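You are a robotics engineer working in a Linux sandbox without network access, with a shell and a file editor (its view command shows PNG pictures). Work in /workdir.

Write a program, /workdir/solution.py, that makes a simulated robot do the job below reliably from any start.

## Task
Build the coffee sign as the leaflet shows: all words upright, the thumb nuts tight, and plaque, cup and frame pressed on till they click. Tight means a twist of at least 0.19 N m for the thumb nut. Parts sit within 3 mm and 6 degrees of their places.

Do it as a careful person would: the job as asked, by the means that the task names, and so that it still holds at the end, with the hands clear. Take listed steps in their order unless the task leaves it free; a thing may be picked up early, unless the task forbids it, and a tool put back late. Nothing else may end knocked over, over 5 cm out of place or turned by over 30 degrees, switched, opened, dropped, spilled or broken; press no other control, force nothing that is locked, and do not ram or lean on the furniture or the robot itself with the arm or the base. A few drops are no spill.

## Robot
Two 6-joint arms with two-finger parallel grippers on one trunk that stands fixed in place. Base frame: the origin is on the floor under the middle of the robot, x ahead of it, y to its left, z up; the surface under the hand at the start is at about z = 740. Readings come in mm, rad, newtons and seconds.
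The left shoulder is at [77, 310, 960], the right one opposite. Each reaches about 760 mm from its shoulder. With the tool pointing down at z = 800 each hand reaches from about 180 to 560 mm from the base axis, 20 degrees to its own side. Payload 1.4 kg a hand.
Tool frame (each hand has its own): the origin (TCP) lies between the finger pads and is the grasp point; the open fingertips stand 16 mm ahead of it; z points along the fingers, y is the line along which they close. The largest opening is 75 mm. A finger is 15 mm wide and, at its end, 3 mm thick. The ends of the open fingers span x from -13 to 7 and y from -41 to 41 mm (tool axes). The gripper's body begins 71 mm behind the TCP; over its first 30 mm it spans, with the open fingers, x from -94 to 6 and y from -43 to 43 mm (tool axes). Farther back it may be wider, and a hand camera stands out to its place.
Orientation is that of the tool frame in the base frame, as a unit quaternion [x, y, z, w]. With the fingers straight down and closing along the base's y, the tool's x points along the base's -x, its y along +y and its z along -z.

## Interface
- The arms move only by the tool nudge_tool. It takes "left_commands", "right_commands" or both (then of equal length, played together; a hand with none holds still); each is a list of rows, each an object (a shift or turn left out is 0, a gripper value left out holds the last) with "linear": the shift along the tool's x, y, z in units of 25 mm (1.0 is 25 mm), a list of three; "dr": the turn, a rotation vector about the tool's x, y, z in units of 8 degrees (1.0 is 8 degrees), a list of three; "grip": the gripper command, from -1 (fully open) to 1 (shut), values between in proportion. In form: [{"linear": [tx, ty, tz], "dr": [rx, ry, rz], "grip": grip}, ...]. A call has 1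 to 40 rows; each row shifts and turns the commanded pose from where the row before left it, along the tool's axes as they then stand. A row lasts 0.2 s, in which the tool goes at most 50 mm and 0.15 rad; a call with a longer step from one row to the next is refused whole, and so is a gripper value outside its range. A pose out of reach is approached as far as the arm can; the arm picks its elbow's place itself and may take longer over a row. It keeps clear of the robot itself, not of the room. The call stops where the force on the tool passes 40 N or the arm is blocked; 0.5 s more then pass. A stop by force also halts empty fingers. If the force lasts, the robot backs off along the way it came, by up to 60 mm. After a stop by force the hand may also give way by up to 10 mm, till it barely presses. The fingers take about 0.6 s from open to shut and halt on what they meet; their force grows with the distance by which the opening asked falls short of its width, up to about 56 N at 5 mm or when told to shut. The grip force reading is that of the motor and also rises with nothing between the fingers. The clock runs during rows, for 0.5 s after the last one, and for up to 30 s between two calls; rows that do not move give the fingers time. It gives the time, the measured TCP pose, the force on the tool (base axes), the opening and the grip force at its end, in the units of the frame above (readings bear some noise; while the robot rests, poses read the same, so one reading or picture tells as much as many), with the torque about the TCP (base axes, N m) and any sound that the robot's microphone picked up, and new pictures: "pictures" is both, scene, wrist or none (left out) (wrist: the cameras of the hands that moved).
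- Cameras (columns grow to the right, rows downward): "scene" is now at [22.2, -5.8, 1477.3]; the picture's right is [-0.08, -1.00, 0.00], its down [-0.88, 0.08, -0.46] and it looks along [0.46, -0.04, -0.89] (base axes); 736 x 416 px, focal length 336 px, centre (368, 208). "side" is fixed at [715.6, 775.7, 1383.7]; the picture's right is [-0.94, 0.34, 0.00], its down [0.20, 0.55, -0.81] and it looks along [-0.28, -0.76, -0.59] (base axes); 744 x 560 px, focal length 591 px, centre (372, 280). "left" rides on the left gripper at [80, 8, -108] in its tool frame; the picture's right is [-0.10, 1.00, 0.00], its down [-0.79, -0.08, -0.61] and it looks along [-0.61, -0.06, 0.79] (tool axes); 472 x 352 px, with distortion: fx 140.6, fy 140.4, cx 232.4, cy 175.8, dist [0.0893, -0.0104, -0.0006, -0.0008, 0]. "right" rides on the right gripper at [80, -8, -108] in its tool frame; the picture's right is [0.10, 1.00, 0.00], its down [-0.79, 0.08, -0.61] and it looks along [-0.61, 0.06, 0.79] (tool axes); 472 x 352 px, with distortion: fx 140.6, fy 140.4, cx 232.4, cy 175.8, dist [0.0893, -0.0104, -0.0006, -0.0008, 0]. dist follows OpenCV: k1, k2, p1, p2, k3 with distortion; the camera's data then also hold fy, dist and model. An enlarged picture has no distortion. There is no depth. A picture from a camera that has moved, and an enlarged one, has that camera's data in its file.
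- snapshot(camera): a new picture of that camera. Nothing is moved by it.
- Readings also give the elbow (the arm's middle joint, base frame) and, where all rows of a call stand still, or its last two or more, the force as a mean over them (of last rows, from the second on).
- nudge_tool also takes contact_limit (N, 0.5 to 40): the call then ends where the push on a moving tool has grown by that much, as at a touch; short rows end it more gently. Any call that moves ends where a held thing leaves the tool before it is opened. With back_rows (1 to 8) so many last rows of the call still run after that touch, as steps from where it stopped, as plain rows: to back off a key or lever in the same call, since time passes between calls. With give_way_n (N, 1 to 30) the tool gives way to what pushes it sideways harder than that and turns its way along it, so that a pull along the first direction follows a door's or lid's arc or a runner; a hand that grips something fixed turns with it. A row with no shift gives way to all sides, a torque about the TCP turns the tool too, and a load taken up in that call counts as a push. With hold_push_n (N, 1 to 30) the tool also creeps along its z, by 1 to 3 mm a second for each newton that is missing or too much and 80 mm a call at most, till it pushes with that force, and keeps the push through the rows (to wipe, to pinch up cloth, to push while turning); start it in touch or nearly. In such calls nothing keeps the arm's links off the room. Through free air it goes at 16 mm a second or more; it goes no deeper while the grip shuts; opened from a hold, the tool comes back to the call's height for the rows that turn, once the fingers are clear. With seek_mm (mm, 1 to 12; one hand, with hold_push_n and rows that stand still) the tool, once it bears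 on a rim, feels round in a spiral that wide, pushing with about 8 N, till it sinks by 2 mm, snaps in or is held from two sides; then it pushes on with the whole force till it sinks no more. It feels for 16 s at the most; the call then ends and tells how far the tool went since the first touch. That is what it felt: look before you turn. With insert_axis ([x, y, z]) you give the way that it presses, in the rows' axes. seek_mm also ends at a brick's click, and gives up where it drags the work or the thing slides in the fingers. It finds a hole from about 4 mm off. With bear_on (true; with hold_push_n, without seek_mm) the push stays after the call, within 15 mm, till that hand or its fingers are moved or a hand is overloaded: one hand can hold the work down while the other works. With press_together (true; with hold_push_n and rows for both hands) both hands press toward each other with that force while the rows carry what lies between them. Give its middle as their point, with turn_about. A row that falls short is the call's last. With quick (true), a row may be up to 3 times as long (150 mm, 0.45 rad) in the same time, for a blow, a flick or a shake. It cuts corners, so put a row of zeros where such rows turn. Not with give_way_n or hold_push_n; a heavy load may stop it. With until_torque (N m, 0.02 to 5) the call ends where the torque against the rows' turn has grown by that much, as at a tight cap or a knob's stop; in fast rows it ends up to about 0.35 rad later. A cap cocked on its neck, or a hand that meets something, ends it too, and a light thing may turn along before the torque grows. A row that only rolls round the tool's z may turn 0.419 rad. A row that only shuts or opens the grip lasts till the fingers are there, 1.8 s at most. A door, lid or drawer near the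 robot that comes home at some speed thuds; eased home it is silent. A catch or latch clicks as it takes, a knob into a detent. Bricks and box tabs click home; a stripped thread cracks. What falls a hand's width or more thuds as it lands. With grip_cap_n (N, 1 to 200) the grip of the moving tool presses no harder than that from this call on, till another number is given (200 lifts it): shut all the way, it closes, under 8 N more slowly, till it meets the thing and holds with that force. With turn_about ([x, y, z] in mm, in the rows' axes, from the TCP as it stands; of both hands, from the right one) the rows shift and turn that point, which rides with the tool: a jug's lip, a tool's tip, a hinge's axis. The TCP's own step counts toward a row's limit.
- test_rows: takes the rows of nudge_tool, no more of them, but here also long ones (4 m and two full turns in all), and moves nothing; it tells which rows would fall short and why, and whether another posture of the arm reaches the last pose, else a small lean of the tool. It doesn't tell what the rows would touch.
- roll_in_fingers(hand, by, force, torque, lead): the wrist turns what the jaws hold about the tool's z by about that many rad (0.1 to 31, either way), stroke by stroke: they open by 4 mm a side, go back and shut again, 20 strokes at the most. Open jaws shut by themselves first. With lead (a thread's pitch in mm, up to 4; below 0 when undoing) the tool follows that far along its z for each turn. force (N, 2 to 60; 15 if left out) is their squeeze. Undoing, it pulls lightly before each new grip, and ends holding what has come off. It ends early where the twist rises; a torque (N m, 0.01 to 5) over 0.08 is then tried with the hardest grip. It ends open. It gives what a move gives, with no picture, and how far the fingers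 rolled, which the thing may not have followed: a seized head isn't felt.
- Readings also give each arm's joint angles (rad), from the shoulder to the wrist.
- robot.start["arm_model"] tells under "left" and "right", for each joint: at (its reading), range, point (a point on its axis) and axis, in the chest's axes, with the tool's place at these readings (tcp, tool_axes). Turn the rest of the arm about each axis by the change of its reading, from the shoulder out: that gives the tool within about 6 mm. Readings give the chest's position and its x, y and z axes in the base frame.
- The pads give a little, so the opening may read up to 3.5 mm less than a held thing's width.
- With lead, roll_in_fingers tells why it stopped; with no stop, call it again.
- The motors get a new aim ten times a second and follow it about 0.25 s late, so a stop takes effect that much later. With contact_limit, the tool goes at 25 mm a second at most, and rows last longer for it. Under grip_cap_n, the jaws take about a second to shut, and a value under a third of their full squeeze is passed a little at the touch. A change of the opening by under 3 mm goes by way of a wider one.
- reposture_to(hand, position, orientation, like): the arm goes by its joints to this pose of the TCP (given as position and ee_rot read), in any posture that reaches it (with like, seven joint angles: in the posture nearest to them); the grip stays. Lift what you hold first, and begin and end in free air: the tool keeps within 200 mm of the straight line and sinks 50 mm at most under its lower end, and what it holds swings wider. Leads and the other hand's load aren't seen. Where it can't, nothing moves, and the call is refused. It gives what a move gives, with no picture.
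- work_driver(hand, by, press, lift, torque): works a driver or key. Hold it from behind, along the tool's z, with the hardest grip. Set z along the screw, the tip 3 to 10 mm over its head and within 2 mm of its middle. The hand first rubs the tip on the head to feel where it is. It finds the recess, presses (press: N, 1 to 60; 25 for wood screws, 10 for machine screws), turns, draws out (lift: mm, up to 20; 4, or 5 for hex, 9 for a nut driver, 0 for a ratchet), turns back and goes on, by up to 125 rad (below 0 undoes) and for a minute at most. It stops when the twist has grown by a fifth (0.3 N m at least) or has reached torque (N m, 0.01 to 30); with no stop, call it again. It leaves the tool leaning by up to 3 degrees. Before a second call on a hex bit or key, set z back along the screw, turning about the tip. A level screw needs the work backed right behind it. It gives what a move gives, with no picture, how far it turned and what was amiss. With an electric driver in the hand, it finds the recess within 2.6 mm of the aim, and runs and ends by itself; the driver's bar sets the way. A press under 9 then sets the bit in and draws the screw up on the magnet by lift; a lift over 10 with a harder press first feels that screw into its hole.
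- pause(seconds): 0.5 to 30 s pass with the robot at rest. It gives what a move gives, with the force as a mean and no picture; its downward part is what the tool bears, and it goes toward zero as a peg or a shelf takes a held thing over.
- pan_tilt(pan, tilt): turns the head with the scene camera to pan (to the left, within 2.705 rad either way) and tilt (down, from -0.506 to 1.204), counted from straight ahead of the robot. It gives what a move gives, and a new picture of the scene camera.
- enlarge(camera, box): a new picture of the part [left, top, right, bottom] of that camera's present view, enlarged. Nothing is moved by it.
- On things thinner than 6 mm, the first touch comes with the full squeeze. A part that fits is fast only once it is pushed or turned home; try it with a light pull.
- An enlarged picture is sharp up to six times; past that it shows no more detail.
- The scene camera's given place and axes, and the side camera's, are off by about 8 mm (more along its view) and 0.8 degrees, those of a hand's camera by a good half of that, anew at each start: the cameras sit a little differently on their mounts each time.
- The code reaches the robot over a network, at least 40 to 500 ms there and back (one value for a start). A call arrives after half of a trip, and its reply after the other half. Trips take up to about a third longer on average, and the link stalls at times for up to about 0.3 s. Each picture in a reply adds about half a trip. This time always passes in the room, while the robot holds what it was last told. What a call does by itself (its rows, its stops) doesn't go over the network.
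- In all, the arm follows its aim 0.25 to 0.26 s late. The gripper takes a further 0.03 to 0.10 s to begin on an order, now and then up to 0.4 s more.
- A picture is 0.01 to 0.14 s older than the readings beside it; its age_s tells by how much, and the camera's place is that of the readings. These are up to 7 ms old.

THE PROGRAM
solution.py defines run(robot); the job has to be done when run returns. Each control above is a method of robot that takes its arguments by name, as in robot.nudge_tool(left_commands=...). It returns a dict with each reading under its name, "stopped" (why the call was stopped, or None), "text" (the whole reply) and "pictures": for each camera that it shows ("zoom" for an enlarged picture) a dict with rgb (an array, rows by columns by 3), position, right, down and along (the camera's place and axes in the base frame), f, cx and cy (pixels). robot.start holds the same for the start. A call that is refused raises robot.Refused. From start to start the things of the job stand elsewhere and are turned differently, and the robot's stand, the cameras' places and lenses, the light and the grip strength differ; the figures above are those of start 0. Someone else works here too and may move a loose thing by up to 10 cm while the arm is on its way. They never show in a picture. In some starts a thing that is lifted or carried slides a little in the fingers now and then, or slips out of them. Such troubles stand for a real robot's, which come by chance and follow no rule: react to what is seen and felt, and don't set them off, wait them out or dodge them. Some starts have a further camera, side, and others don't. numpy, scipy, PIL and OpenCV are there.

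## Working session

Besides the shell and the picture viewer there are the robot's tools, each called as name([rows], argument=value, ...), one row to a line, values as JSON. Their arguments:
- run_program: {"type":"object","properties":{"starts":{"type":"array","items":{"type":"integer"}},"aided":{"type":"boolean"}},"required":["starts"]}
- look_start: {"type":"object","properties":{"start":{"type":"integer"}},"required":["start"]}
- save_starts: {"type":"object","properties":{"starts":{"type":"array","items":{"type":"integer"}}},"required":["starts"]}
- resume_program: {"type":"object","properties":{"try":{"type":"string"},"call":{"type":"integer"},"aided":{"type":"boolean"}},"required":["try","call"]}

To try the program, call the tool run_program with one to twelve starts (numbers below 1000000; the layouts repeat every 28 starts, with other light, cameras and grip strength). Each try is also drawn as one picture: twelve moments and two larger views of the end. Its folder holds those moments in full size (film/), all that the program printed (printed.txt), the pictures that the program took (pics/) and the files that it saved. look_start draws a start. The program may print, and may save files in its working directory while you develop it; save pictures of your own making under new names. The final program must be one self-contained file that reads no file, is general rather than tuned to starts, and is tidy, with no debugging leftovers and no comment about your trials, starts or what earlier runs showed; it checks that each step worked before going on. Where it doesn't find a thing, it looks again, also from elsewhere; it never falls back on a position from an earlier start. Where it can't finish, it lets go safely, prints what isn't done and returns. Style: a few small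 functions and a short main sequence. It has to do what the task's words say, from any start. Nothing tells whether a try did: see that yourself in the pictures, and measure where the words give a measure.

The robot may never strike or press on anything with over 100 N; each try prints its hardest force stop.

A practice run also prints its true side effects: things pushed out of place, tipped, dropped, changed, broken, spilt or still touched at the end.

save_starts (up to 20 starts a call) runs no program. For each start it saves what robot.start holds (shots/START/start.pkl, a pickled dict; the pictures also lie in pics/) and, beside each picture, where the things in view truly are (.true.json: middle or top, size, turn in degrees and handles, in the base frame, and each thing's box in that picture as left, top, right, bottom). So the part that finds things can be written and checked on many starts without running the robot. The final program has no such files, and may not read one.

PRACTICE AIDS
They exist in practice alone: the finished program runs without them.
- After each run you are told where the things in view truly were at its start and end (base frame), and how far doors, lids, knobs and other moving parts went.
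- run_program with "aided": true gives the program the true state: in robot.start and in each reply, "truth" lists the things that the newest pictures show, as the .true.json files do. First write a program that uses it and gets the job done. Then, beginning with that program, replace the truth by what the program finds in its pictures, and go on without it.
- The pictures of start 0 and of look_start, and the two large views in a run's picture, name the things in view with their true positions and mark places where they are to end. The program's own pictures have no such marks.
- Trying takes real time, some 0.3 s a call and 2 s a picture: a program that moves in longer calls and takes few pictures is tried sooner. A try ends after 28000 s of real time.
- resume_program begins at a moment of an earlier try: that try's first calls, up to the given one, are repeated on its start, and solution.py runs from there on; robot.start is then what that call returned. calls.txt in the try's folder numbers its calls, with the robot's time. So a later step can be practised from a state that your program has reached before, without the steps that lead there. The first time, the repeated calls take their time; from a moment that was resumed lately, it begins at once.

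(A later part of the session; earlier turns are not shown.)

run_program(starts=[152,153,154,155,156,157,158,159,160,161,162,163])

```text
start 152: the program ran to its end; ended at 2942 s after 1446 calls; force stops 0; side effects: none; picture: runs/038_start152/film.png
truly, at the start (base frame, mm): sign board middle [528.0, -32.0, 758.0], turned -78.0 degrees; letter tag middle [558.0, 188.0, 745.0], turned -68.0 degrees; letter tag middle [601.0, 348.0, 745.0], turned -179.0 degrees; letter tag middle [417.0, 323.0, 745.0], turned 19.0 degrees; long frame rail middle [588.0, -403.0, 747.0], turned -177.0 degrees; short frame rail middle [419.0, -295.0, 747.0], turned -83.0 degrees; long frame rail middle [479.0, -244.0, 747.0], turned 0.0 degrees; short frame rail middle [623.0, -324.0, 747.0], turned -104.0 degrees; word plaque middle [349.0, 74.0, 747.0], turned 107.0 degrees; cup ornament middle [323.0, 174.0, 747.0], turned 167.0 degrees; thumb nut middle [407.0, 234.0, 747.0], turned 177.0 degrees; thumb nut middle [478.0, 443.0, 747.0], turned 43.0 degrees; thumb nut middle [416.0, 179.0, 747.0], turned 18.0 degrees
truly, at the end (base frame, mm): sign board middle [458.0, -30.0, 758.0], turned -87.0 degrees; letter tag middle [473.0, 48.0, 759.0], turned -87.0 degrees; letter tag middle [476.0, -30.0, 759.0], turned -87.0 degrees; letter tag middle [480.0, -108.0, 759.0], turned -87.0 degrees; long frame rail middle [550.0, -26.0, 761.0], turned -87.0 degrees; short frame rail middle [464.0, -163.0, 761.0], turned -87.0 degrees; long frame rail middle [366.0, -35.0, 761.0], turned 93.0 degrees; short frame rail middle [452.0, 102.0, 761.0], turned -88.0 degrees; word plaque middle [395.0, -1.0, 761.0], turned -88.0 degrees; cup ornament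 middle [399.0, -114.0, 761.0], turned -88.0 degrees; thumb nut middle [515.0, -28.0, 772.0], turned 57.0 degrees; thumb nut middle [518.0, -106.0, 772.0], turned -55.0 degrees; thumb nut middle [511.0, 50.0, 772.0], turned 175.0 degrees; partition wall middle [431.0, -493.0, 783.0], turned -90.0 degrees; porch railing middle [431.0, -607.0, 767.0], turned -90.0 degrees; model bed middle [381.0, -725.0, 758.0], turned -95.0 degrees
The sign is built.

start 153: the program ran to its end; ended at 2607 s after 1239 calls; force stops 0; side effects: none; picture: runs/038_start153/film.png
truly, at the start (base frame, mm): sign board middle [520.0, -71.0, 758.0], turned -94.0 degrees; letter tag middle [513.0, 124.0, 745.0], turned -93.0 degrees; letter tag middle [426.0, 325.0, 745.0], turned 118.0 degrees; letter tag middle [503.0, 217.0, 745.0], turned -87.0 degrees; long frame rail middle [427.0, -256.0, 747.0], turned 3.0 degrees; short frame rail middle [495.0, -383.0, 747.0], turned -93.0 degrees; long frame rail middle [500.0, -316.0, 747.0], turned 4.0 degrees; short frame rail middle [378.0, -455.0, 747.0], turned -64.0 degrees; word plaque middle [301.0, 101.0, 747.0], turned 97.0 degrees; cup ornament middle [343.0, -69.0, 747.0], turned 14.0 degrees; thumb nut middle [407.0, 162.0, 747.0], turned 86.0 degrees; thumb nut middle [339.0, -209.0, 747.0], turned 145.0 degrees; thumb nut middle [389.0, 210.0, 747.0], turned 14.0 degrees
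truly, at the end (base frame, mm): sign board middle [424.0, -69.0, 758.0], turned -92.0 degrees; letter tag middle [445.0, 9.0, 759.0], turned -92.0 degrees; letter tag middle [443.0, -70.0, 759.0], turned -92.0 degrees; letter tag middle [440.0, -148.0, 759.0], turned -92.0 degrees; long frame rail middle [332.0, -65.0, 761.0], turned 88.0 degrees; short frame rail middle [429.0, 64.0, 761.0], turned -92.0 degrees; long frame rail middle [516.0, -72.0, 761.0], turned 88.0 degrees; short frame rail middle [419.0, -201.0, 761.0], turned -92.0 degrees; word plaque middle [363.0, -34.0, 761.0], turned -92.0 degrees; cup ornament middle [359.0, -147.0, 761.0], turned -92.0 degrees; thumb nut middle [481.0, -71.0, 772.0], turned 17.0 degrees; thumb nut middle [478.0, -149.0, 772.0], turned 49.0 degrees; thumb nut middle [484.0, 7.0, 772.0], turned -72.0 degrees; partition wall middle [381.0, -593.0, 783.0], turned -90.0 degrees; end wall middle [436.0, -593.0, 787.0], turned -90.0 degrees; porch railing middle [381.0, -707.0, 767.0], turned -90.0 degrees
The sign is built.

start 154: the program ran to its end; ended at 2370 s after 1132 calls; force stops 0; side effects: none; picture: runs/038_start154/film.png
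truly, at the start (base frame, mm): sign board middle [536.0, 42.0, 758.0], turned -103.0 degrees; letter tag middle [429.0, 409.0, 745.0], turned -144.0 degrees; letter tag middle [614.0, 437.0, 745.0], turned -96.0 degrees; letter tag middle [569.0, 299.0, 745.0], turned -94.0 degrees; long frame rail middle [551.0, -179.0, 747.0], turned 1.0 degrees; short frame rail middle [640.0, -317.0, 747.0], turned -97.0 degrees; long frame rail middle [578.0, -229.0, 747.0], turned -2.0 degrees; short frame rail middle [437.0, -331.0, 747.0], turned 60.0 degrees; word plaque middle [361.0, 65.0, 747.0], turned 75.0 degrees; cup ornament middle [351.0, -117.0, 747.0], turned 148.0 degrees; thumb nut middle [663.0, 359.0, 747.0], turned 102.0 degrees; thumb nut middle [435.0, 275.0, 747.0], turned -33.0 degrees; thumb nut middle [361.0, 223.0, 747.0], turned 139.0 degrees; partition wall middle [431.0, -493.0, 783.0], turned -90.0 degrees
truly, at the end (base frame, mm): sign board middle [448.0, 27.0, 758.0], turned -117.0 degrees; letter tag middle [501.0, 87.0, 759.0], turned -117.0 degrees; letter tag middle [465.0, 17.0, 759.0], turned -117.0 degrees; letter tag middle [430.0, -52.0, 759.0], turned -117.0 degrees; long frame rail middle [531.0, -15.0, 761.0], turned 63.0 degrees; short frame rail middle [508.0, 145.0, 761.0], turned 63.0 degrees; long frame rail middle [366.0, 68.0, 761.0], turned 63.0 degrees; short frame rail middle [388.0, -92.0, 761.0], turned 63.0 degrees; word plaque middle [407.0, 83.0, 761.0], turned -117.0 degrees; cup ornament middle [356.0, -17.0, 761.0], turned -117.0 degrees; thumb nut middle [464.0, -69.0, 772.0], turned -7.0 degrees; thumb nut middle [534.0, 70.0, 772.0], turned 79.0 degrees; thumb nut middle [499.0, 1.0, 772.0], turned -7.0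 degrees; partition wall middle [431.0, -493.0, 783.0], turned -90.0 degrees; porch railing middle [431.0, -607.0, 767.0], turned -90.0 degrees; end wall middle [486.0, -493.0, 787.0], turned -90.0 degrees
Mishap: the FF nut is not where it should be.
The sign is built.

start 155: the program ran to its end; ended at 2503 s after 1212 calls; force stops 0; side effects: none; picture: runs/038_start155/film.png
truly, at the start (base frame, mm): sign board middle [585.0, -137.0, 758.0], turned -77.0 degrees; letter tag middle [567.0, 78.0, 745.0], turned -86.0 degrees; letter tag middle [534.0, 276.0, 745.0], turned -75.0 degrees; letter tag middle [581.0, 168.0, 745.0], turned -91.0 degrees; long frame rail middle [556.0, -338.0, 747.0], turned -2.0 degrees; short frame rail middle [613.0, -429.0, 747.0], turned -82.0 degrees; long frame rail middle [561.0, -377.0, 747.0], turned -1.0 degrees; short frame rail middle [542.0, -534.0, 747.0], turned 63.0 degrees; word plaque middle [391.0, -49.0, 747.0], turned -94.0 degrees; cup ornament middle [426.0, -439.0, 747.0], turned -49.0 degrees; thumb nut middle [648.0, 295.0, 747.0], turned -102.0 degrees; thumb nut middle [471.0, 63.0, 747.0], turned -50.0 degrees; thumb nut middle [487.0, 177.0, 747.0], turned -38.0 degrees; partition wall middle [481.0, -643.0, 783.0], turned -90.0 degrees; end wall middle [536.0, -643.0, 787.0], turned -90.0 degrees; porch railing middle [481.0, -757.0, 767.0], turned -90.0 degrees
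truly, at the end (base frame, mm): sign board middle [443.0, -145.0, 758.0], turned -86.0 degrees; letter tag middle [457.0, -67.0, 759.0], turned -86.0 degrees; letter tag middle [462.0, -144.0, 759.0], turned -86.0 degrees; letter tag middle [467.0, -222.0, 759.0], turned -86.0 degrees; long frame rail middle [535.0, -139.0, 761.0], turned 94.0 degrees; short frame rail middle [434.0, -13.0, 761.0], turned -86.0 degrees; long frame rail middle [351.0, -152.0, 761.0], turned 94.0 degrees; short frame rail middle [452.0, -278.0, 761.0], turned -86.0 degrees; word plaque middle [379.0, -118.0, 761.0], turned -86.0 degrees; cup ornament middle [386.0, -231.0, 761.0], turned -86.0 degrees; thumb nut middle [500.0, -142.0, 772.0], turned 113.0 degrees; thumb nut middle [505.0, -219.0, 772.0], turned 173.0 degrees; thumb nut middle [494.0, -64.0, 772.0], turned -173.0 degrees; partition wall middle [481.0, -643.0, 783.0], turned -90.0 degrees
The sign is built.

start 156: the program ran to its end; ended at 2417 s after 1168 calls; force stops 0; side effects: none; picture: runs/038_start156/film.png
truly, at the start (base frame, mm): sign board middle [501.0, -129.0, 758.0], turned -94.0 degrees; letter tag middle [431.0, 84.0, 745.0], turned -90.0 degrees; letter tag middle [653.0, 202.0, 745.0], turned 116.0 degrees; letter tag middle [520.0, 199.0, 745.0], turned 91.0 degrees; long frame rail middle [442.0, -334.0, 747.0], turned -1.0 degrees; short frame rail middle [473.0, -426.0, 747.0], turned -89.0 degrees; long frame rail middle [496.0, -381.0, 747.0], turned -2.0 degrees; short frame rail middle [469.0, -526.0, 747.0], turned 97.0 degrees; word plaque middle [329.0, -40.0, 747.0], turned -121.0 degrees; cup ornament middle [321.0, -430.0, 747.0], turned -180.0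 degrees; thumb nut middle [302.0, 104.0, 747.0], turned -64.0 degrees; thumb nut middle [344.0, -142.0, 747.0], turned -64.0 degrees; thumb nut middle [454.0, 265.0, 747.0], turned 33.0 degrees
truly, at the end (base frame, mm): sign board middle [447.0, -126.0, 758.0], turned -93.0 degrees; letter tag middle [471.0, -50.0, 759.0], turned -94.0 degrees; letter tag middle [467.0, -128.0, 759.0], turned -94.0 degrees; letter tag middle [462.0, -205.0, 759.0], turned -93.0 degrees; long frame rail middle [355.0, -121.0, 761.0], turned 87.0 degrees; short frame rail middle [439.0, -259.0, 761.0], turned -94.0 degrees; long frame rail middle [540.0, -132.0, 761.0], turned 87.0 degrees; short frame rail middle [455.0, 6.0, 761.0], turned 86.0 degrees; word plaque middle [387.0, -91.0, 761.0], turned -94.0 degrees; cup ornament middle [380.0, -204.0, 761.0], turned -94.0 degrees; thumb nut middle [504.0, -130.0, 772.0], turned -131.0 degrees; thumb nut middle [500.0, -208.0, 772.0], turned 105.0 degrees; thumb nut middle [509.0, -52.0, 772.0], turned 157.0 degrees; partition wall middle [381.0, -643.0, 783.0], turned -90.0 degrees; end wall middle [436.0, -643.0, 787.0], turned -90.0 degrees; porch railing middle [381.0, -757.0, 767.0], turned -90.0 degrees
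The sign is built.

start 157: the program ran to its end; ended at 2745 s after 1308 calls; force stops 0; side effects: none; picture: runs/038_start157/film.png
truly, at the start (base frame, mm): sign board middle [548.0, -87.0, 758.0], turned -97.0 degrees; letter tag middle [545.0, 111.0, 745.0], turned -86.0 degrees; letter tag middle [693.0, 278.0, 745.0], turned 128.0 degrees; letter tag middle [543.0, 231.0, 745.0], turned -109.0 degrees; long frame rail middle [488.0, -272.0, 747.0], turned -1.0 degrees; short frame rail middle [412.0, -401.0, 747.0], turned 79.0 degrees; long frame rail middle [524.0, -330.0, 747.0], turned 0.0 degrees; short frame rail middle [708.0, -440.0, 747.0], turned 84.0 degrees; word plaque middle [360.0, 198.0, 747.0], turned -107.0 degrees; cup ornament middle [363.0, -135.0, 747.0], turned -88.0 degrees; thumb nut middle [372.0, 303.0, 747.0], turned -20.0 degrees; thumb nut middle [387.0, -52.0, 747.0], turned 118.0 degrees; thumb nut middle [433.0, 118.0, 747.0], turned 29.0 degrees; partition wall middle [431.0, -593.0, 783.0], turned -90.0 degrees
truly, at the end (base frame, mm): sign board middle [455.0, -87.0, 758.0], turned -91.0 degrees; letter tag middle [475.0, -10.0, 759.0], turned -91.0 degrees; letter tag middle [473.0, -88.0, 759.0], turned -91.0 degrees; letter tag middle [473.0, -166.0, 759.0], turned -91.0 degrees; long frame rail middle [362.0, -86.0, 761.0], turned 89.0 degrees; short frame rail middle [453.0, -220.0, 761.0], turned 89.0 degrees; long frame rail middle [547.0, -88.0, 761.0], turned 89.0 degrees; short frame rail middle [457.0, 45.0, 761.0], turned 89.0 degrees; word plaque middle [393.0, -54.0, 761.0], turned -91.0 degrees; cup ornament middle [391.0, -167.0, 761.0], turned -91.0 degrees; thumb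 nut middle [513.0, -10.0, 772.0], turned -175.0 degrees; thumb nut middle [512.0, -88.0, 772.0], turned 133.0 degrees; thumb nut middle [511.0, -166.0, 772.0], turned -43.0 degrees; partition wall middle [431.0, -593.0, 783.0], turned -90.0 degrees; end wall middle [486.0, -593.0, 787.0], turned -90.0 degrees; porch railing middle [431.0, -707.0, 767.0], turned -90.0 degrees
Mishap: the FF tag is not where it should be.
The sign is built.

start 158: the program ran to its end; ended at 2940 s after 1225 calls; force stops 0; side effects: none; picture: runs/038_start158/film.png
truly, at the start (base frame, mm): sign board middle [547.0, -78.0, 758.0], turned -94.0 degrees; letter tag middle [596.0, 122.0, 745.0], turned -83.0 degrees; letter tag middle [395.0, 322.0, 745.0], turned -118.0 degrees; letter tag middle [612.0, 206.0, 745.0], turned -92.0 degrees; long frame rail middle [515.0, -281.0, 747.0], turned 5.0 degrees; short frame rail middle [492.0, -380.0, 747.0], turned -94.0 degrees; long frame rail middle [464.0, -328.0, 747.0], turned -2.0 degrees; short frame rail middle [610.0, -472.0, 747.0], turned 123.0 degrees; word plaque middle [375.0, 9.0, 747.0], turned 58.0 degrees; cup ornament middle [346.0, -223.0, 747.0], turned 19.0 degrees; thumb nut middle [347.0, 223.0, 747.0], turned -155.0 degrees; thumb nut middle [427.0, 118.0, 747.0], turned 144.0 degrees; thumb nut middle [359.0, 169.0, 747.0], turned -110.0 degrees; partition wall middle [431.0, -593.0, 783.0], turned -90.0 degrees; end wall middle [486.0, -593.0, 787.0], turned -90.0 degrees
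truly, at the end (base frame, mm): sign board middle [421.0, -73.0, 758.0], turned -88.0 degrees; letter tag middle [437.0, 6.0, 759.0], turned -88.0 degrees; letter tag middle [440.0, -72.0, 759.0], turned -88.0 degrees; letter tag middle [444.0, -149.0, 759.0], turned -88.0 degrees; long frame rail middle [514.0, -69.0, 761.0], turned 92.0 degrees; short frame rail middle [427.0, -205.0, 761.0], turned -88.0 degrees; long frame rail middle [329.0, -76.0, 761.0], turned 92.0 degrees; short frame rail middle [416.0, 60.0, 761.0], turned 92.0 degrees; word plaque middle [358.0, -43.0, 761.0], turned -88.0 degrees; cup ornament middle [362.0, -156.0, 761.0], turned -88.0 degrees; thumb nut middle [475.0, 8.0, 772.0], turned -156.0 degrees; thumb nut middle [478.0, -70.0, 772.0], turned 20.0 degrees; thumb nut middle [481.0, -148.0, 772.0], turned 143.0 degrees; partition wall middle [431.0, -593.0, 783.0], turned -90.0 degrees; end wall middle [486.0, -593.0, 787.0], turned -90.0 degrees; porch railing middle [431.0, -707.0, 767.0], turned -90.0 degrees
Mishap: the fingers do not get down at the left rail.
The sign is built.

start 159: the program ran to its end; ended at 2993 s after 1372 calls; force stops 0; side effects: none; picture: runs/038_start159/film.png
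truly, at the start (base frame, mm): sign board middle [556.0, 50.0, 758.0], turned -94.0 degrees; letter tag middle [565.0, 257.0, 745.0], turned 93.0 degrees; letter tag middle [534.0, 408.0, 745.0], turned -55.0 degrees; letter tag middle [654.0, 366.0, 745.0], turned 162.0 degrees; long frame rail middle [515.0, -131.0, 747.0], turned 2.0 degrees; short frame rail middle [423.0, -232.0, 747.0], turned -91.0 degrees; long frame rail middle [550.0, -187.0, 747.0], turned -5.0 degrees; short frame rail middle [524.0, -293.0, 747.0], turned 78.0 degrees; word plaque middle [367.0, 216.0, 747.0], turned -126.0 degrees; cup ornament middle [395.0, 2.0, 747.0], turned 119.0 degrees; thumb nut middle [436.0, 394.0, 747.0], turned 1.0 degrees; thumb nut middle [452.0, 247.0, 747.0], turned -46.0 degrees; thumb nut middle [632.0, 463.0, 747.0], turned -100.0 degrees; partition wall middle [431.0, -443.0, 783.0], turned -90.0 degrees; end wall middle [486.0, -443.0, 787.0], turned -90.0 degrees; porch railing middle [431.0, -557.0, 767.0], turned -90.0 degrees
truly, at the end (base frame, mm): sign board middle [448.0, 36.0, 758.0], turned -111.0 degrees; letter tag middle [494.0, 101.0, 759.0], turned -112.0 degrees; letter tag middle [465.0, 29.0, 759.0], turned -111.0 degrees; letter tag middle [437.0, -44.0, 759.0], turned -112.0 degrees; long frame rail middle [362.0, 69.0, 761.0], turned 69.0 degrees; short frame rail middle [496.0, 159.0, 761.0], turned 69.0 degrees; long frame rail middle [534.0, 2.0, 761.0], turned 69.0 degrees; short frame rail middle [400.0, -88.0, 761.0], turned 69.0 degrees; word plaque middle [402.0, 88.0, 761.0], turned -111.0 degrees; cup ornament middle [360.0, -17.0, 761.0], turned -112.0 degrees; thumb nut middle [529.0, 88.0, 772.0], turned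 118.0 degrees; thumb nut middle [501.0, 15.0, 772.0], turned -155.0 degrees; thumb nut middle [473.0, -58.0, 772.0], turned 142.0 degrees; partition wall middle [431.0, -443.0, 783.0], turned -90.0 degrees; porch railing middle [431.0, -557.0, 767.0], turned -90.0 degrees; model bed middle [381.0, -675.0, 758.0], turned -95.0 degrees
Mishap: the cup is not where it should be.
The sign is built.

start 160: the program ran to its end; ended at 2813 s after 1391 calls; force stops 0; side effects: none; picture: runs/038_start160/film.png
truly, at the start (base frame, mm): sign board middle [514.0, -141.0, 758.0], turned -83.0 degrees; letter tag middle [494.0, 79.0, 745.0], turned -77.0 degrees; letter tag middle [595.0, 220.0, 745.0], turned 59.0 degrees; letter tag middle [316.0, 159.0, 745.0], turned -173.0 degrees; long frame rail middle [483.0, -345.0, 747.0], turned -176.0 degrees; short frame rail middle [433.0, -443.0, 747.0], turned -95.0 degrees; long frame rail middle [457.0, -541.0, 747.0], turned -1.0 degrees; short frame rail middle [470.0, -508.0, 747.0], turned -91.0 degrees; word plaque middle [312.0, -214.0, 747.0], turned 114.0 degrees; cup ornament middle [475.0, -394.0, 747.0], turned 8.0 degrees; thumb nut middle [392.0, 97.0, 747.0], turned -58.0 degrees; thumb nut middle [357.0, 39.0, 747.0], turned 139.0 degrees; thumb nut middle [427.0, 166.0, 747.0], turned -93.0 degrees
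truly, at the end (base frame, mm): sign board middle [440.0, -141.0, 758.0], turned -83.0 degrees; letter tag middle [449.0, -61.0, 759.0], turned -83.0 degrees; letter tag middle [459.0, -139.0, 759.0], turned -83.0 degrees; letter tag middle [468.0, -215.0, 759.0], turned -83.0 degrees; long frame rail middle [531.0, -129.0, 761.0], turned -83.0 degrees; short frame rail middle [456.0, -272.0, 761.0], turned -83.0 degrees; long frame rail middle [348.0, -152.0, 761.0], turned 97.0 degrees; short frame rail middle [423.0, -9.0, 761.0], turned -83.0 degrees; word plaque middle [374.0, -117.0, 761.0], turned -83.0 degrees; cup ornament middle [388.0, -229.0, 761.0], turned -84.0 degrees; thumb nut middle [506.0, -211.0, 772.0], turned -158.0 degrees; thumb nut middle [496.0, -133.0, 772.0], turned 55.0 degrees; thumb nut middle [486.0, -56.0, 772.0], turned -4.0 degrees; partition wall middle [381.0, -643.0, 783.0], turned -90.0 degrees; end wall middle [436.0, -643.0, 787.0], turned -90.0 degrees; porch railing middle [381.0, -757.0, 767.0], turned -90.0 degrees
The sign is built.

start 161: the program ran to its end; ended at 2915 s after 1231 calls; force stops 0; side effects: none; picture: runs/038_start161/film.png
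truly, at the start (base frame, mm): sign board middle [530.0, 4.0, 758.0], turned -93.0 degrees; letter tag middle [571.0, 214.0, 745.0], turned -99.0 degrees; letter tag middle [521.0, 330.0, 745.0], turned 134.0 degrees; letter tag middle [385.0, 407.0, 745.0], turned 49.0 degrees; long frame rail middle [507.0, -183.0, 747.0], turned -4.0 degrees; short frame rail middle [363.0, -291.0, 747.0], turned -77.0 degrees; long frame rail middle [469.0, -234.0, 747.0], turned 0.0 degrees; short frame rail middle [527.0, -391.0, 747.0], turned -85.0 degrees; word plaque middle [329.0, 13.0, 747.0], turned 99.0 degrees; cup ornament middle [288.0, -152.0, 747.0], turned 178.0 degrees; thumb nut middle [376.0, 284.0, 747.0], turned 99.0 degrees; thumb nut middle [409.0, 195.0, 747.0], turned -124.0 degrees; thumb nut middle [304.0, 296.0, 747.0], turned 65.0 degrees
truly, at the end (base frame, mm): sign board middle [454.0, 4.0, 758.0], turned -97.0 degrees; letter tag middle [482.0, 78.0, 759.0], turned -97.0 degrees; letter tag middle [472.0, 1.0, 759.0], turned -97.0 degrees; letter tag middle [463.0, -76.0, 759.0], turned -97.0 degrees; long frame rail middle [362.0, 15.0, 761.0], turned 83.0 degrees; short frame rail middle [438.0, -128.0, 761.0], turned -97.0 degrees; long frame rail middle [546.0, -8.0, 761.0], turned 83.0 degrees; short frame rail middle [470.0, 135.0, 761.0], turned 83.0 degrees; word plaque middle [396.0, 43.0, 761.0], turned -97.0 degrees; cup ornament middle [382.0, -69.0, 761.0], turned -97.0 degrees; thumb nut middle [510.0, -3.0, 772.0], turned 70.0 degrees; thumb nut middle [501.0, -81.0, 772.0], turned 109.0 degrees; thumb nut middle [520.0, 74.0, 772.0], turned -51.0 degrees; partition wall middle [381.0, -493.0, 783.0], turned -90.0 degrees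; porch railing middle [381.0, -607.0, 767.0], turned -90.0 degrees; end wall middle [436.0, -493.0, 787.0], turned -90.0 degrees
Mishap: the fingers do not get down at the CO nut.
The sign is built.

start 162: the program ran to its end; ended at 2909 s after 1338 calls; force stops 0; side effects: none; picture: runs/038_start162/film.png
truly, at the start (base frame, mm): sign board middle [552.0, 11.0, 758.0], turned -86.0 degrees; letter tag middle [430.0, 257.0, 745.0], turned 98.0 degrees; letter tag middle [559.0, 416.0, 745.0], turned -76.0 degrees; letter tag middle [615.0, 234.0, 745.0], turned 115.0 degrees; long frame rail middle [518.0, -169.0, 747.0], turned 2.0 degrees; short frame rail middle [472.0, -318.0, 747.0], turned -95.0 degrees; long frame rail middle [538.0, -221.0, 747.0], turned 0.0 degrees; short frame rail middle [631.0, -394.0, 747.0], turned -90.0 degrees; word plaque middle [370.0, 107.0, 747.0], turned -79.0 degrees; cup ornament middle [356.0, -3.0, 747.0], turned 132.0 degrees; thumb nut middle [673.0, 476.0, 747.0], turned -90.0 degrees; thumb nut middle [375.0, 359.0, 747.0], turned 136.0 degrees; thumb nut middle [525.0, 228.0, 747.0], turned -97.0 degrees; partition wall middle [431.0, -493.0, 783.0], turned -90.0 degrees; end wall middle [486.0, -493.0, 787.0], turned -90.0 degrees
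truly, at the end (base frame, mm): sign board middle [448.0, -1.0, 758.0], turned -94.0 degrees; letter tag middle [472.0, 76.0, 759.0], turned -94.0 degrees; letter tag middle [467.0, -2.0, 759.0], turned -94.0 degrees; letter tag middle [462.0, -80.0, 759.0], turned -94.0 degrees; long frame rail middle [356.0, 5.0, 761.0], turned 86.0 degrees; short frame rail middle [440.0, -133.0, 761.0], turned -94.0 degrees; long frame rail middle [541.0, -7.0, 761.0], turned 86.0 degrees; short frame rail middle [457.0, 131.0, 761.0], turned -94.0 degrees; word plaque middle [388.0, 35.0, 761.0], turned -94.0 degrees; cup ornament middle [381.0, -78.0, 761.0], turned -94.0 degrees; thumb nut middle [500.0, -82.0, 772.0], turned -164.0 degrees; thumb nut middle [510.0, 73.0, 772.0], turned 53.0 degrees; thumb nut middle [505.0, -5.0, 772.0], turned 133.0 degrees; partition wall middle [431.0, -493.0, 783.0], turned -90.0 degrees; porch railing middle [431.0, -607.0, 767.0], turned -90.0 degrees; end wall middle [486.0, -493.0, 787.0], turned -90.0 degrees
Mishap: the EE nut is not where it should be.
The sign is built.

start 163: the program ran to its end; ended at 2687 s after 1179 calls; force stops 0; side effects: none; picture: runs/038_start163/film.png
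truly, at the start (base frame, mm): sign board middle [482.0, -75.0, 758.0], turned -89.0 degrees; letter tag middle [491.0, 127.0, 745.0], turned -95.0 degrees; letter tag middle [675.0, 247.0, 745.0], turned 95.0 degrees; letter tag middle [509.0, 254.0, 745.0], turned -101.0 degrees; long frame rail middle [470.0, -283.0, 747.0], turned -2.0 degrees; short frame rail middle [509.0, -398.0, 747.0], turned -83.0 degrees; long frame rail middle [546.0, -339.0, 747.0], turned -179.0 degrees; short frame rail middle [496.0, -478.0, 747.0], turned -99.0 degrees; word plaque middle [326.0, -55.0, 747.0], turned -76.0 degrees; cup ornament middle [287.0, -246.0, 747.0], turned 164.0 degrees; thumb nut middle [379.0, 125.0, 747.0], turned 23.0 degrees; thumb nut middle [387.0, 266.0, 747.0], turned 147.0 degrees; thumb nut middle [319.0, 69.0, 747.0], turned -70.0 degrees; partition wall middle [381.0, -593.0, 783.0], turned -90.0 degrees; end wall middle [436.0, -593.0, 787.0], turned -90.0 degrees
truly, at the end (base frame, mm): sign board middle [456.0, -80.0, 758.0], turned -88.0 degrees; letter tag middle [472.0, -2.0, 759.0], turned -88.0 degrees; letter tag middle [474.0, -80.0, 759.0], turned -88.0 degrees; letter tag middle [477.0, -158.0, 759.0], turned -88.0 degrees; long frame rail middle [548.0, -77.0, 761.0], turned -88.0 degrees; short frame rail middle [460.0, -213.0, 761.0], turned -88.0 degrees; long frame rail middle [363.0, -84.0, 761.0], turned -88.0 degrees; short frame rail middle [451.0, 52.0, 761.0], turned -88.0 degrees; word plaque middle [393.0, -51.0, 761.0], turned -88.0 degrees; cup ornament middle [396.0, -164.0, 761.0], turned -88.0 degrees; thumb nut middle [513.0, -78.0, 772.0], turned -67.0 degrees; thumb nut middle [510.0, 0.0, 772.0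], turned 39.0 degrees; thumb nut middle [516.0, -156.0, 772.0], turned 21.0 degrees; partition wall middle [381.0, -593.0, 783.0], turned -90.0 degrees; end wall middle [436.0, -593.0, 787.0], turned -90.0 degrees; porch railing middle [381.0, -707.0, 767.0], turned -90.0 degrees
The sign is built.
```

```bash
cd /workdir; cp -r src bak/src_038; python3 tools/sum.py '038_*' | sed -e 's/[0-9]*: //g' | cut -c1-900; grep -h "laid" runs/038_*/log.txt | awk '{printf "%s ",$2}'
```

```text
== 038_start152
plaque L0 putboard R0 | CO tag L-10mmm d16.3 d1.0 | plaque L0 putFF tag L0?? RAKE L-20?mm?mm?m d17.2 d1.7 | EE tag L0 put L-37?mm?mmm d14.8? d0.6 | CO nut L0mmm d0.8 TL210/-10 x11 h26.1 q0.40 | FF nut L-29mmmm? d0.6 TR120/-29 x19 h25.1 q0.52 | EE nut L-37mm d0.1 TR150/-20 x15 h25.4 q0.43 | cup L0 put L-20?mmm d8.6 d9.1 d8.4?mm d8.7* R0 | plaque L0m?mmm* L0 L0 | upper rail R-37m* R-20 L-20 | lower rail R-10mmmm* R0 L0 | left rail R-29mmm?mm* L0 L0 | right rail R0mmm* R0 R0 | 
== 038_start153
CO nut R0 putcup R0 put?plaque L0 putboard R0 | CO tag L-10mmm d16.7 d0.1 | FF tag L-10 put L-20mm d18.1 d1.5 | EE tag L-37?mm d17.8 d1.1 | CO nut L-20m d0.7 TL120/-20 x19 h25.4 q0.40 | FF nut L0? put R0mm d-0.0 TR180/-10 x13 h25.2 q0.53 | EE nut R0?mm d0.7 TR210/-20 x11 h25.3 q0.50 | cup R0mmm* R0 | plaque L0mm* L0 R0 | upper rail R-10mmmm* R0 L-20 | lower rail R-29mmm* R0 L0 | left rail R-20mmm* L0 L0 | right rail R0mm* R0 R0 | 
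== 038_start154
FF nut L0 putplaque L0 putboard L0 | CO tag L-10m d18.2 d1.0 | FF tag L-20?mm d17.4? d0.9 | EE tag L-10mmm d15.7 d1.0 | CO nut L0m d0.6 TL180/-10 x13 h25.6 q0.50 | FF nut L12? !the FF nut is not where it should be | FF nut L-20m d-0.2 TL120/-20 x19 h25.5 q0.43 | EE nut L-29mmm d0.5 TR180/-20? x13 h25.3 q0.53 | cup R0mm* L0 | plaque L0m* L0 L0 | upper rail R-20m* R0 L-29 | lower rail R-20mm* L0 L0 | left rail R-29 put L-29?mmm* L0 L-20 | right rail R0?mm?m* R0 L0 | 
== 038_start155
plaque R-10 putboard R0 | CO tag L-20mm d17.8? d1.5 | FF tag L-37?mmmm d23.6 d10.0 d2.6 | EE tag L-20 put R-29mm d17.2 d0.6 | CO nut L-29mmmmm d0.8 TR180/-10 x13 h25.9 q0.45 | FF nut L-29 put R0mm d0.8 TR180/0 x13 h24.9 q0.42 | EE nut R-20m d0.5 TR210/0? x11 h25.5 q0.48 | cup R0??m?m?m* R0 | plaque R-10mmmm* L0 R0 | upper rail R-10mm* R-20 R0 | lower rail R-10mm*(pop) L0* R0 | left rail R-29mm* L0 L-20? | right rail R-29 put R0mm* R0 R0 | 
== 038_start156
FF nut R0 putplaque L0 put?board R0 | CO tag R-20mm d17.5 d1.1 | FF tag L-37 put R0?mm d17.6 d0.9 | EE tag L-10 put R0mm d18.2 d0.7 | CO nut L0 put R0m d0.3 TR210/-10??? x11 h25.4 q0.39 | FF nut R0mmmm d0.8 TR180/-10 x13 h25.1 q0.42 | EE nut R0mm d0.4 TR210/-20? x11 h25.4 q0.43 | cup R0?mm d1.3* R0 | plaque R12?m?m?m?m* L0 R0 | upper rail R-10mmm* R-20 R0 | lower rail R0mm* L0 R0 | left rail R-10m* L0 R12 | right rail R0?mm* R0 R0 | 
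== 038_start157
EE nut R0 putcup R0 putboard R0 | CO tag L-10mm d15.8 d0.9 | FF tag L-44? !the FF tag is not where it should be | FF tag L-37 put? L-20mm d17.8 d1.2 | EE tag L-44mmmmm d14.7 d1.1 | CO nut L-20mm d0.1 TR120/-20??? x19 h25.3 q0.45 | FF nut R0m d0.1 TR180/-10? x13 h25.2 q0.42 | EE nut R12?mmm d0.6 TR210/-20? x11 h25.6 q0.46 | cup R0m* R0 | plaque L-10mmm* L0 R0 | upper rail R-20mmmmm* L-29 R0 | lower rail R12mm d-0.3 L0* R0 | left rail R-37 put L0mm* L-20 L0 | right rail R0mm* R0 R0 | 
== 038_start158
cup R-10 put?plaque L0 put?board R0 | CO tag L-20mm d16.2 d0.8 | FF tag L-20mmmmm d17.3 d1.1 | EE tag L-44 put R-20mm d17.7 d0.7 | CO nut L0mmm d0.1 TR150/-20 x15 h25.4 q0.39 | FF nut R-20m d0.5 TR180/-20 x13 h25.1 q0.48 | EE nut L0? put R0?mm d-0.1 TR180/-20? x13 h24.9 q0.46 | cup R0m* R0 | plaque L0mmmm* L0 R0 | upper rail R-10mm* R0 L-20 | lower rail R0mmm* L0 R0 | left rail R-29? !the fingers do not get down at the left rail | left rail R-44 put? L0mm*(pop) L0* L0 | right rail R0m* R0 R0 | 
== 038_start159
cup L0? !the cup is not where it should be | cup L0 putplaque L12 putboard L0 | CO tag L-10 put L-10mm d15.9 d0.9 | FF tag L-10mm d16.7 d0.7 | EE tag L0 RAKE L28 put L-10mm d16.1 d0.7 | CO nut L0mm d-0.8 TL210/-10 x11 h25.9 q0.35 | FF nut L12mmm d0.2 TL120/-37?? x19 h25.4 q0.54 | EE nut L-29mm?m d0.1 TR180/-20? x13 h25.0 q0.46 | cup L-10??m?m?m?m* L0 | plaque L0m* L0 L0 | upper rail R-20??mmm* L-20 R0 | lower rail R-20mmmmm d8.3 d8.3 d8.7?mmm d1.2(pop) L0* L0 | left rail R-20 put L0mm* L0 L-20 | right rail R0mm* R0 L0 | 
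== 038_start160
plaque R0 putboard R0 | CO tag L-20??mmmmm d19.2 d1.1 | FF tag L-20 put R-20????m?m?m?m?m? d23.4? d13.1 d1.5 | EE tag L0 put R-10mmmm d16.8 d0.9 | CO nut L0 put? R0mmmm?m d7.0 d1.0 TR180/-20 x13 h25.2 q0.46 | FF nut R0mm d0.7 TR180/-20 x13 h25.0 q0.45 | EE nut R0mm?mm?m d0.4 TR150/-20? x15 h25.2 q0.56 | cup R0??m?m?m?m?m* R0 | plaque R0mmmmm* L0 R0 | upper rail R-10?mmm* R0 R-20 | lower rail R-20mmmm* L0 R0 | left rail R0mm* L0 L12 | right rail R0mm* R0 R0 | 
== 038_start161
plaque L0 putboard R0 | CO tag L-10mm d15.6 d0.7 | FF tag L-10 put L-10??mm d17.1 d0.5 | EE tag L0 put L-20???m?m d17.2 d0.7 | CO nut L-10? STOP:SHORT row 6 (row the arm would meet the robot's body !the fingers do not get down at the CO nut | CO nut L0m d-0.3 TL180/-20 x13 h25.7 q0.44 STOP:SHORT row 1 (row the arm can't take that pose from t | FF nut L-20mm d0.4 TR120/-44?????????????????? x19 h25.1 q0.55 | EE nut L-29m d0.3 TR180/-10 x13 h25.2 q0.43 | cup R12mm d0.8 R0* | plaque L-10m* L0 L0 | upper rail R-29mmmm* L-20 R0 | lower rail R-10mm* L0 L0 | left rail R-10 put L0mm* L-10 L0 | right rail R0m d13.6 d0.3 R0* R0 | 
== 038_start162
cup R0 putplaque L0 putboard L12 | CO tag L0 put L0mmm d17.9 d0.8 | FF tag L-10mmm d17.1 d0.7 | EE tag L-29 put L-20mm d16.9? d1.1 | CO nut L0?m?m? d4.9 d-1.0 TL180/-10 x13 h25.7 q0.50 | FF nut L-20mmmm d0.4 TR150/-20? x15 h25.1 q0.43 | EE nut L-44? !the EE nut is not where it should be | EE nut L-29mm d0.2 TR180/-10???? x13 h24.9 q0.45 | cup R0mm* R0 | plaque L0mm* L0 L0 | upper rail R-29mm* L-20 R0 | lower rail R-20mmmmm* L0 L0 | left rail R-37?m?mm d15.5 d14.2 d14.3mm*(pop) L0* L0 | right rail R0m* R0 R0 | 
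== 038_start163
EE nut R0 putplaque L0 putboard R0 | CO tag L-10mm d16.8 d0.6 | FF tag L-29 put L-29mmmmm d17.1 d0.8 | EE tag L0? put R-29m d17.0 d0.8 | CO nut L-20mm d0.7 TL120/-20 x19 h25.7 q0.48 | FF nut R-20mm d0.5 TR180/-20? x13 h25.2 q0.43 | EE nut R0mmm d0.7 TR180/-20? x13 h25.1 q0.46 | cup R12mm* R0 | plaque L-10mm* L0 R0 | upper rail R12mm* R0 L-29 | lower rail R0m* R0 L0 | left rail R-20mm* L-20 L0 | right rail R0mm* R0 R0 | 
-0.32 -0.38 -0.44 0.48 -0.79 -0.03 1.05 -0.56 -1.25 0.03 -0.51 -1.24 -0.48 0.06 -0.42 -0.56 -1.08 -0.46 -0.72 -0.39 -0.03 0.47 -0.18 -0.4 -0.74 -0.77 0.72 1.87 -0.06 -1.5 -1.4 0.06 0.08 -1.1 -0.15 1.35 -0.89 -0.3 -0.35 -1.02 -0.26 -0.23 -0.77 -0.22 -2.07 -0.53 -0.43 -0.08 -0.07 -0.25 -1.07 
```

View /workdir/runs/038_start158/film.png

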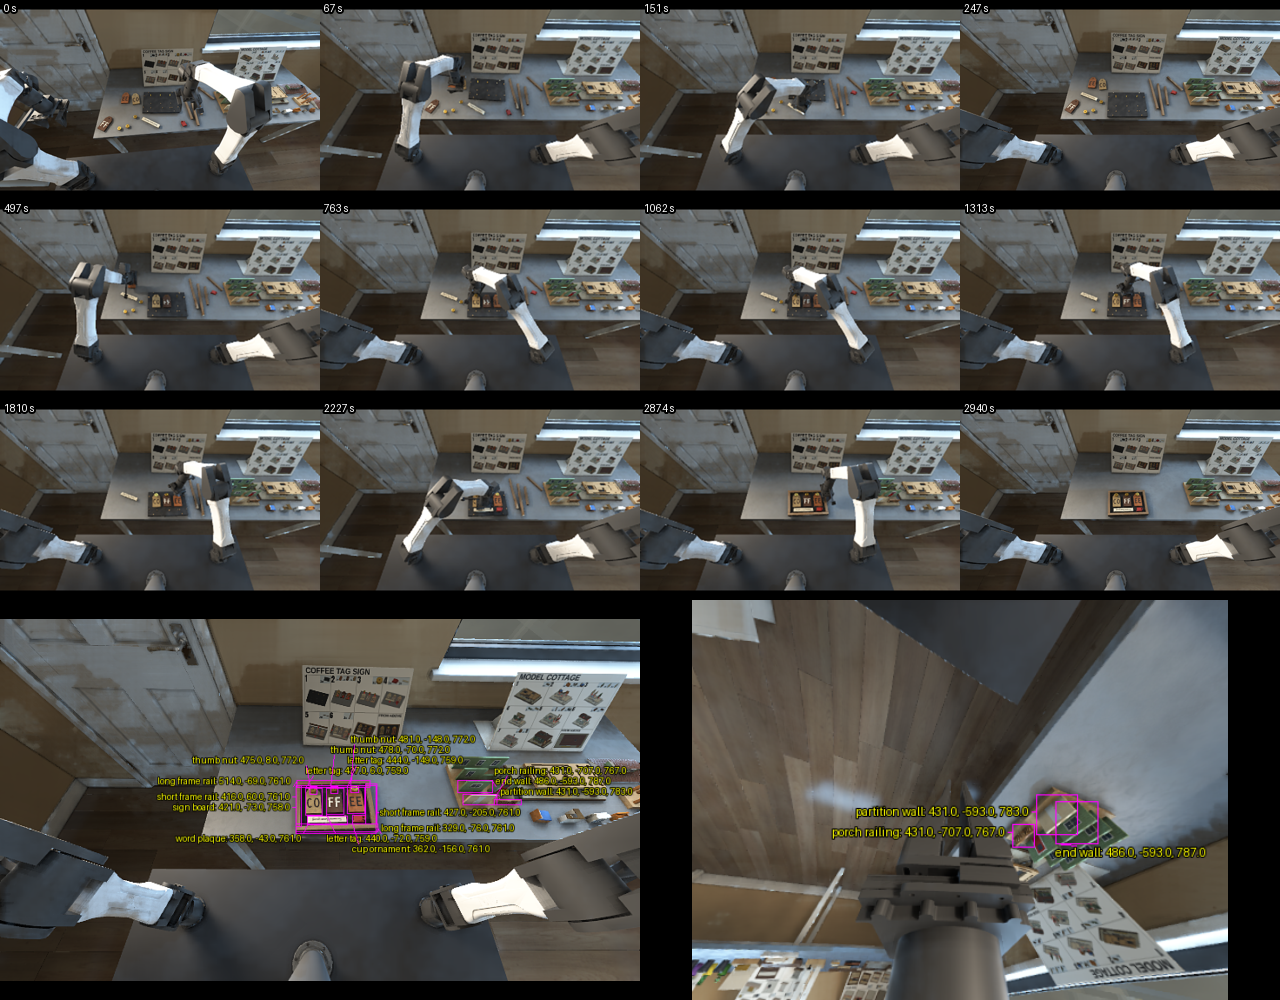

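```bash
cd /workdir && tools/lg 038_start161 perched | grep -B7 -A3 "SHORT" | cut -c1-260; echo; tools/lg 038_start158 perched | grep -B10 -A8 "MISHAP" | cut -c1-200;  python3 - <<'E'
import glob,re,numpy as np
for d in sorted(glob.glob('/workdir/runs/03[58]_*')):
    free=[];out=[]
    for l in open(d+'/log.txt'):
        n=[float(x) for x in re.findall(r'-?\d+\.?\d*',l)]
        if l.startswith('  turned'): free.append(n[2])
        if l.startswith('  tight '): out.append(f'{np.median(free):.2f}/{max(free):.2f}->'+' '.join(f'{x:.2f}' for x in n[-3:])); free=[]
    print(d[-3:],' | '.join(out))
E
```

```text
 find 1 [('BOARD', 0.81, 549.0, 15.0, -93.0)]
 head [-0.61 7.06 13.72 -0.58 0.68 -0.44] board:0.84
 find 3 [('TAG', 0.94, 569.0, 216.0, -99.0), ('TAG', 0.91, 383.0, 409.0, 49.0), ('TAG', 0.8, 520.0, 332.0, 133.0)]
 tags [[0.0, -0.6, -0.34], [0.0, -0.51, 0.2], [0.0, 0.87, -0.25]]
 find 2 [('LONG_RAIL', 0.77, 467.0, -232.0, 180.0), ('LONG_RAIL', 0.64, 505.0, -181.0, 176.0)]
 find 1 [('PLAQUE', 0.97, 327.0, 14.0, 99.0)]
 ink [4.952811, 5.3974752]
 find 2 [('SHORT_RAIL', 0.8, 361.0, -290.0, 13.0), ('SHORT_RAIL', 0.71, 525.0, -390.0, 5.0), ('SHORT_RAIL', 0.47, 362.0, -574.0, 90.0)]
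 find 1 [('CUP', 0.73, 288.0, -153.0, 178.0), ('CUP', 0.48, 762.0, -122.0, -18.0)]
 find 3 [('NUT', 0.95, 302.0, 298.0, 111.0), ('NUT', 0.91, 407.0, 197.0, 57.0), ('NUT', 0.78, 374.0, 286.0, -1.0), ('NUT_UPSIDE_DOWN', 0.69, 775.0, -209.0, 21.0)]
 head [-0.95 6.61 13.17 -0.62 0.74 -0.5 ] #1 board:0.84
--
 find 1 [('BOARD', 0.77, 442.0, 4.0, -94.0)]
 head [-0.61 7.97 13.99 -0.53 0.71 -0.46] board:0.82
 find 3 [('TAG', 0.93, 569.0, 215.0, -99.0), ('TAG', 0.91, 383.0, 409.0, 49.0), ('TAG', 0.83, 520.0, 331.0, 133.0)]
 tags [[0.0, -0.66, -0.34], [0.0, -0.51, 0.2], [0.0, 0.87, -0.25]]
 find 2 [('LONG_RAIL', 0.76, 467.0, -233.0, 180.0), ('LONG_RAIL', 0.62, 505.0, -182.0, 176.0)]
 find 1 [('PLAQUE', 0.96, 337.0, 257.0, 90.0)]
 ink [4.6067986, 5.0847116]
 find 2 [('SHORT_RAIL', 0.81, 361.0, -290.0, 13.0), ('SHORT_RAIL', 0.73, 525.0, -391.0, 5.0)]
 find 1 [('CUP', 0.74, 288.0, -154.0, 178.0)]
 find 3 [('NUT', 0.95, 302.0, 297.0, 110.0), ('NUT', 0.91, 407.0, 196.0, 59.0), ('NUT', 0.79, 374.0, 285.0, -1.0), ('NUT_ON_RIM', 0.45, 521.0, 322.0, 138.0)]
 head [-1.36 7.07 13.49 -0.59 0.76 -0.47] #20 board:0.82
--
 look left #53 [0.19 -0.03 0.33 0.01 -0.19 -0.02] CO nut:0.85
 off [0.87 -0.33 33.94]
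 poor [0.19, 0.24, 0.85]
 look left #54 [-0.41 0.39 0.49 -0.07 -0. -0.1 ] CO nut:0.90
 off [30.12 4.54 0.76]
 look left #55 [-0.16 0.09 -0. -0.01 -0.1 -0.01] CO nut:0.88
 off [0.29 -0.62 -0.14]
STOP SHORT row 6 (row 6: the arm would meet the robot's body; short by 4.0 mm and 0.0 rad)
 down [0.19 -0.4 6.49] [-1.1 0.6 1.5]
MISHAP the fingers do not get down at the CO nut
 find 1 [('BOARD', 0.87, 442.0, 4.0, -94.0)]
 head [-2.29 7.56 14.7 -0.55 0.81 -0.57] board:0.89 CO tag:0.93 FF tag:0.93 EE tag:0.96
 find 2 [('LONG_RAIL', 0.76, 468.0, -233.0, 180.0), ('LONG_RAIL', 0.6, 505.0, -182.0, 176.0)]
 find 1 [('PLAQUE', 0.95, 337.0, 256.0, 90.0)]
 ink [4.6117144, 5.0861535]
 find 2 [('SHORT_RAIL', 0.8, 362.0, -290.0, 13.0), ('SHORT_RAIL', 0.73, 526.0, -391.0, 5.0)]
 find 1 [('CUP', 0.73, 289.0, -153.0, 178.0)]
 find 3 [('NUT', 0.92, 406.0, 196.0, 63.0), ('NUT', 0.91, 272.0, 293.0, 111.0), ('NUT', 0.79, 373.0, 285.0, -0.0), ('NUT_ON_RIM', 0.54, 453.0, 12.0, -96.0)]
 head [-2.43 7.13 14.37 -0.58 0.82 -0.57] #56 board:0.90 CO tag:0.93 FF tag:0.93 EE tag:0.96
--
 gripped 23.7 [-3.2 2.4 -0.2]
 turned [-0.09 -0.31 0.07] [-7.6 4.6 -0.5] []
 look left #75 [-0.12 0.01 0.08 -0.02 -0.01 0.04] board:0.91 CO nut:0.83
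 nut 25.68 [447.89 6.15 -97.6 ]
 gripped 23.7 [-3.8 3.6 -0.3]
STOP stopped in row 4 (left hand): the torque grew by the amount asked; the commanded pose is now the measured one
 tight 39.81 [0. 0.17 0.19 0.35 0.24 0.26 0.32 0.42 0.44]
STOP SHORT row 1 (row 1: the arm can't take that pose from this posture; short by 0.0 mm and 0.052 rad)
fetch FF nut 0.64 1.76 2.56
reach FF nut left [373.23 284.86 -0.22] [-2.44 1.41] -20.0
 look left #76 [0.32 -0.77 0.1 0.1 0.09 0.11] FF nut:0.92

 down [-0.67 0.06 0.49] [-1.7 0.2 0.5]
 pushed 13.09 0.5 [-0.7 -5.7 28.5] [-1.97 0.77 -5.62]
fetch left rail 12.24 0.0 17.16
reach left rail right [634.04 -463.12 32.27] [-4.46 0. ] -29.0
 poor [0.79, 0.86]
 look right #163 [1.06 0.38 0.68 -0.04 0.18 0.07] left rail:0.93
 off [-4.47 -3.77 35.83]
 look right #164 [0.18 0.41 0.52 -0. 0.14 0.01] left rail:0.91
 off [-0.12 1.25 -0.92]
 down [-2.84 -3.11 7.22] [-2.5 2.2 7.3]
MISHAP the fingers do not get down at the left rail
 find 1 [('BOARD', 0.93, 443.0, -63.0, -88.0)]
 head [-1.63 -6.93 -12.04 -0.45 0.8 -0.63] board:0.93 CO tag:0.97 FF tag:0.94 EE tag:0.78 CO nut:0.82 FF nut:0.90 EE nut:0.89 cup:0.85 plaque:0.98 upper rail:0.90 lower rail:0.98
 find 2 [('SHORT_RAIL', 0.92, 515.0, -370.0, 176.0), ('SHORT_RAIL', 0.82, 634.0, -462.0, 33.0)]
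 head [-2.07 -6.65 -12.04 -0.44 0.82 -0.64] #165 board:0.93 CO tag:0.97 FF tag:0.94 EE tag:0.78 CO nut:0.82 FF nut:0.91 EE nut:0.88 cup:0.85 plaque:0.98 upper rail:0.90 lower rail:0.98
fetch left rail 12.4 0.0 33.69
 stopover 19.5
reach left rail right [633.68 -462.52 32.88] [53.08 0. ] -44.0
 look right #166 [0.53 0.75 0.28 0.04 0.03 0.06] left rail:0.95
140 0.05/0.09->0.33 0.34 0.45 | 0.06/0.10->0.41 0.35 0.40 | 0.06/0.10->0.33 0.39 0.52
141 0.04/0.07->0.30 0.37 0.47 | 0.05/0.14->0.34 0.39 0.42 | 0.04/0.08->0.32 0.47 0.47
142 0.04/0.12->0.35 0.45 0.49 | 0.06/0.13->0.31 0.38 0.43 | 0.05/0.08->0.36 0.29 0.35
143 0.06/0.10->0.40 0.35 0.46 | 0.06/0.10->0.30 0.31 0.33 | 0.08/0.09->0.33 0.38 0.42
144 0.04/0.09->0.33 0.41 0.50 | 0.03/0.06->0.30 0.40 0.49 | 0.04/0.10->0.34 0.41 0.49
145 0.06/0.11->0.32 0.44 0.46 | 0.06/0.10->0.34 0.34 0.49 | 0.04/0.07->0.40 0.36 0.39
146 0.07/0.09->0.26 0.40 0.49 | 0.05/0.09->0.30 0.40 0.42 | 0.07/0.09->0.37 0.38 0.41
147 0.04/0.07->0.37 0.36 0.40 | 0.07/0.12->0.35 0.43 0.40 | 0.06/0.07->0.34 0.43 0.38
148 0.07/0.10->0.28 0.44 0.41 | 0.06/0.09->0.32 0.39 0.46 | 0.07/0.10->0.27 0.48 0.47
149 0.04/0.08->0.29 0.32 0.45 | 0.04/0.10->0.42 0.35 0.40 | 0.05/0.09->0.43 0.37 0.43
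150 0.06/0.07->0.36 0.34 0.42 | 0.05/0.08->0.24 0.39 0.42
151 0.05/0.09->0.32 0.43 0.42 | 0.06/0.11->0.26 0.38 0.53 | 0.06/0.10->0.32 0.34 0.51
152 0.06/0.10->0.40 0.39 0.40 | 0.07/0.09->0.25 0.37 0.52 | 0.06/0.09->0.41 0.33 0.43
153 0.05/0.10->0.40 0.39 0.40 | 0.06/0.13->0.36 0.41 0.53 | 0.06/0.11->0.36 0.37 0.50
154 0.04/0.10->0.38 0.40 0.50 | 0.06/0.08->0.31 0.40 0.43 | 0.05/0.07->0.33 0.39 0.53
155 0.05/0.08->0.40 0.37 0.45 | 0.03/0.07->0.30 0.39 0.42 | 0.06/0.11->0.25 0.48 0.38
156 0.05/0.08->0.36 0.31 0.39 | 0.05/0.09->0.29 0.40 0.42 | 0.05/0.07->0.38 0.37 0.43
157 0.06/0.10->0.28 0.45 0.43 | 0.07/0.09->0.40 0.33 0.42 | 0.04/0.07->0.38 0.40 0.46
158 0.04/0.08->0.39 0.34 0.35 | 0.04/0.07->0.26 0.35 0.48 | 0.06/0.21->0.26 0.46 0.39
159 0.04/0.08->0.32 0.34 0.35 | 0.07/0.09->0.39 0.41 0.54 | 0.04/0.17->0.32 0.42 0.46
160 0.06/0.09->0.34 0.37 0.46 | 0.05/0.08->0.34 0.41 0.45 | 0.04/0.08->0.34 0.41 0.56
161 0.07/0.09->0.32 0.42 0.44 | 0.06/0.13->0.27 0.30 0.55 | 0.06/0.08->0.32 0.39 0.43
162 0.07/0.09->0.37 0.37 0.50 | 0.04/0.09->0.35 0.39 0.43 | 0.06/0.09->0.33 0.41 0.45
163 0.04/0.08->0.39 0.39 0.48 | 0.06/0.12->0.38 0.40 0.43 | 0.05/0.09->0.41 0.39 0.46
```

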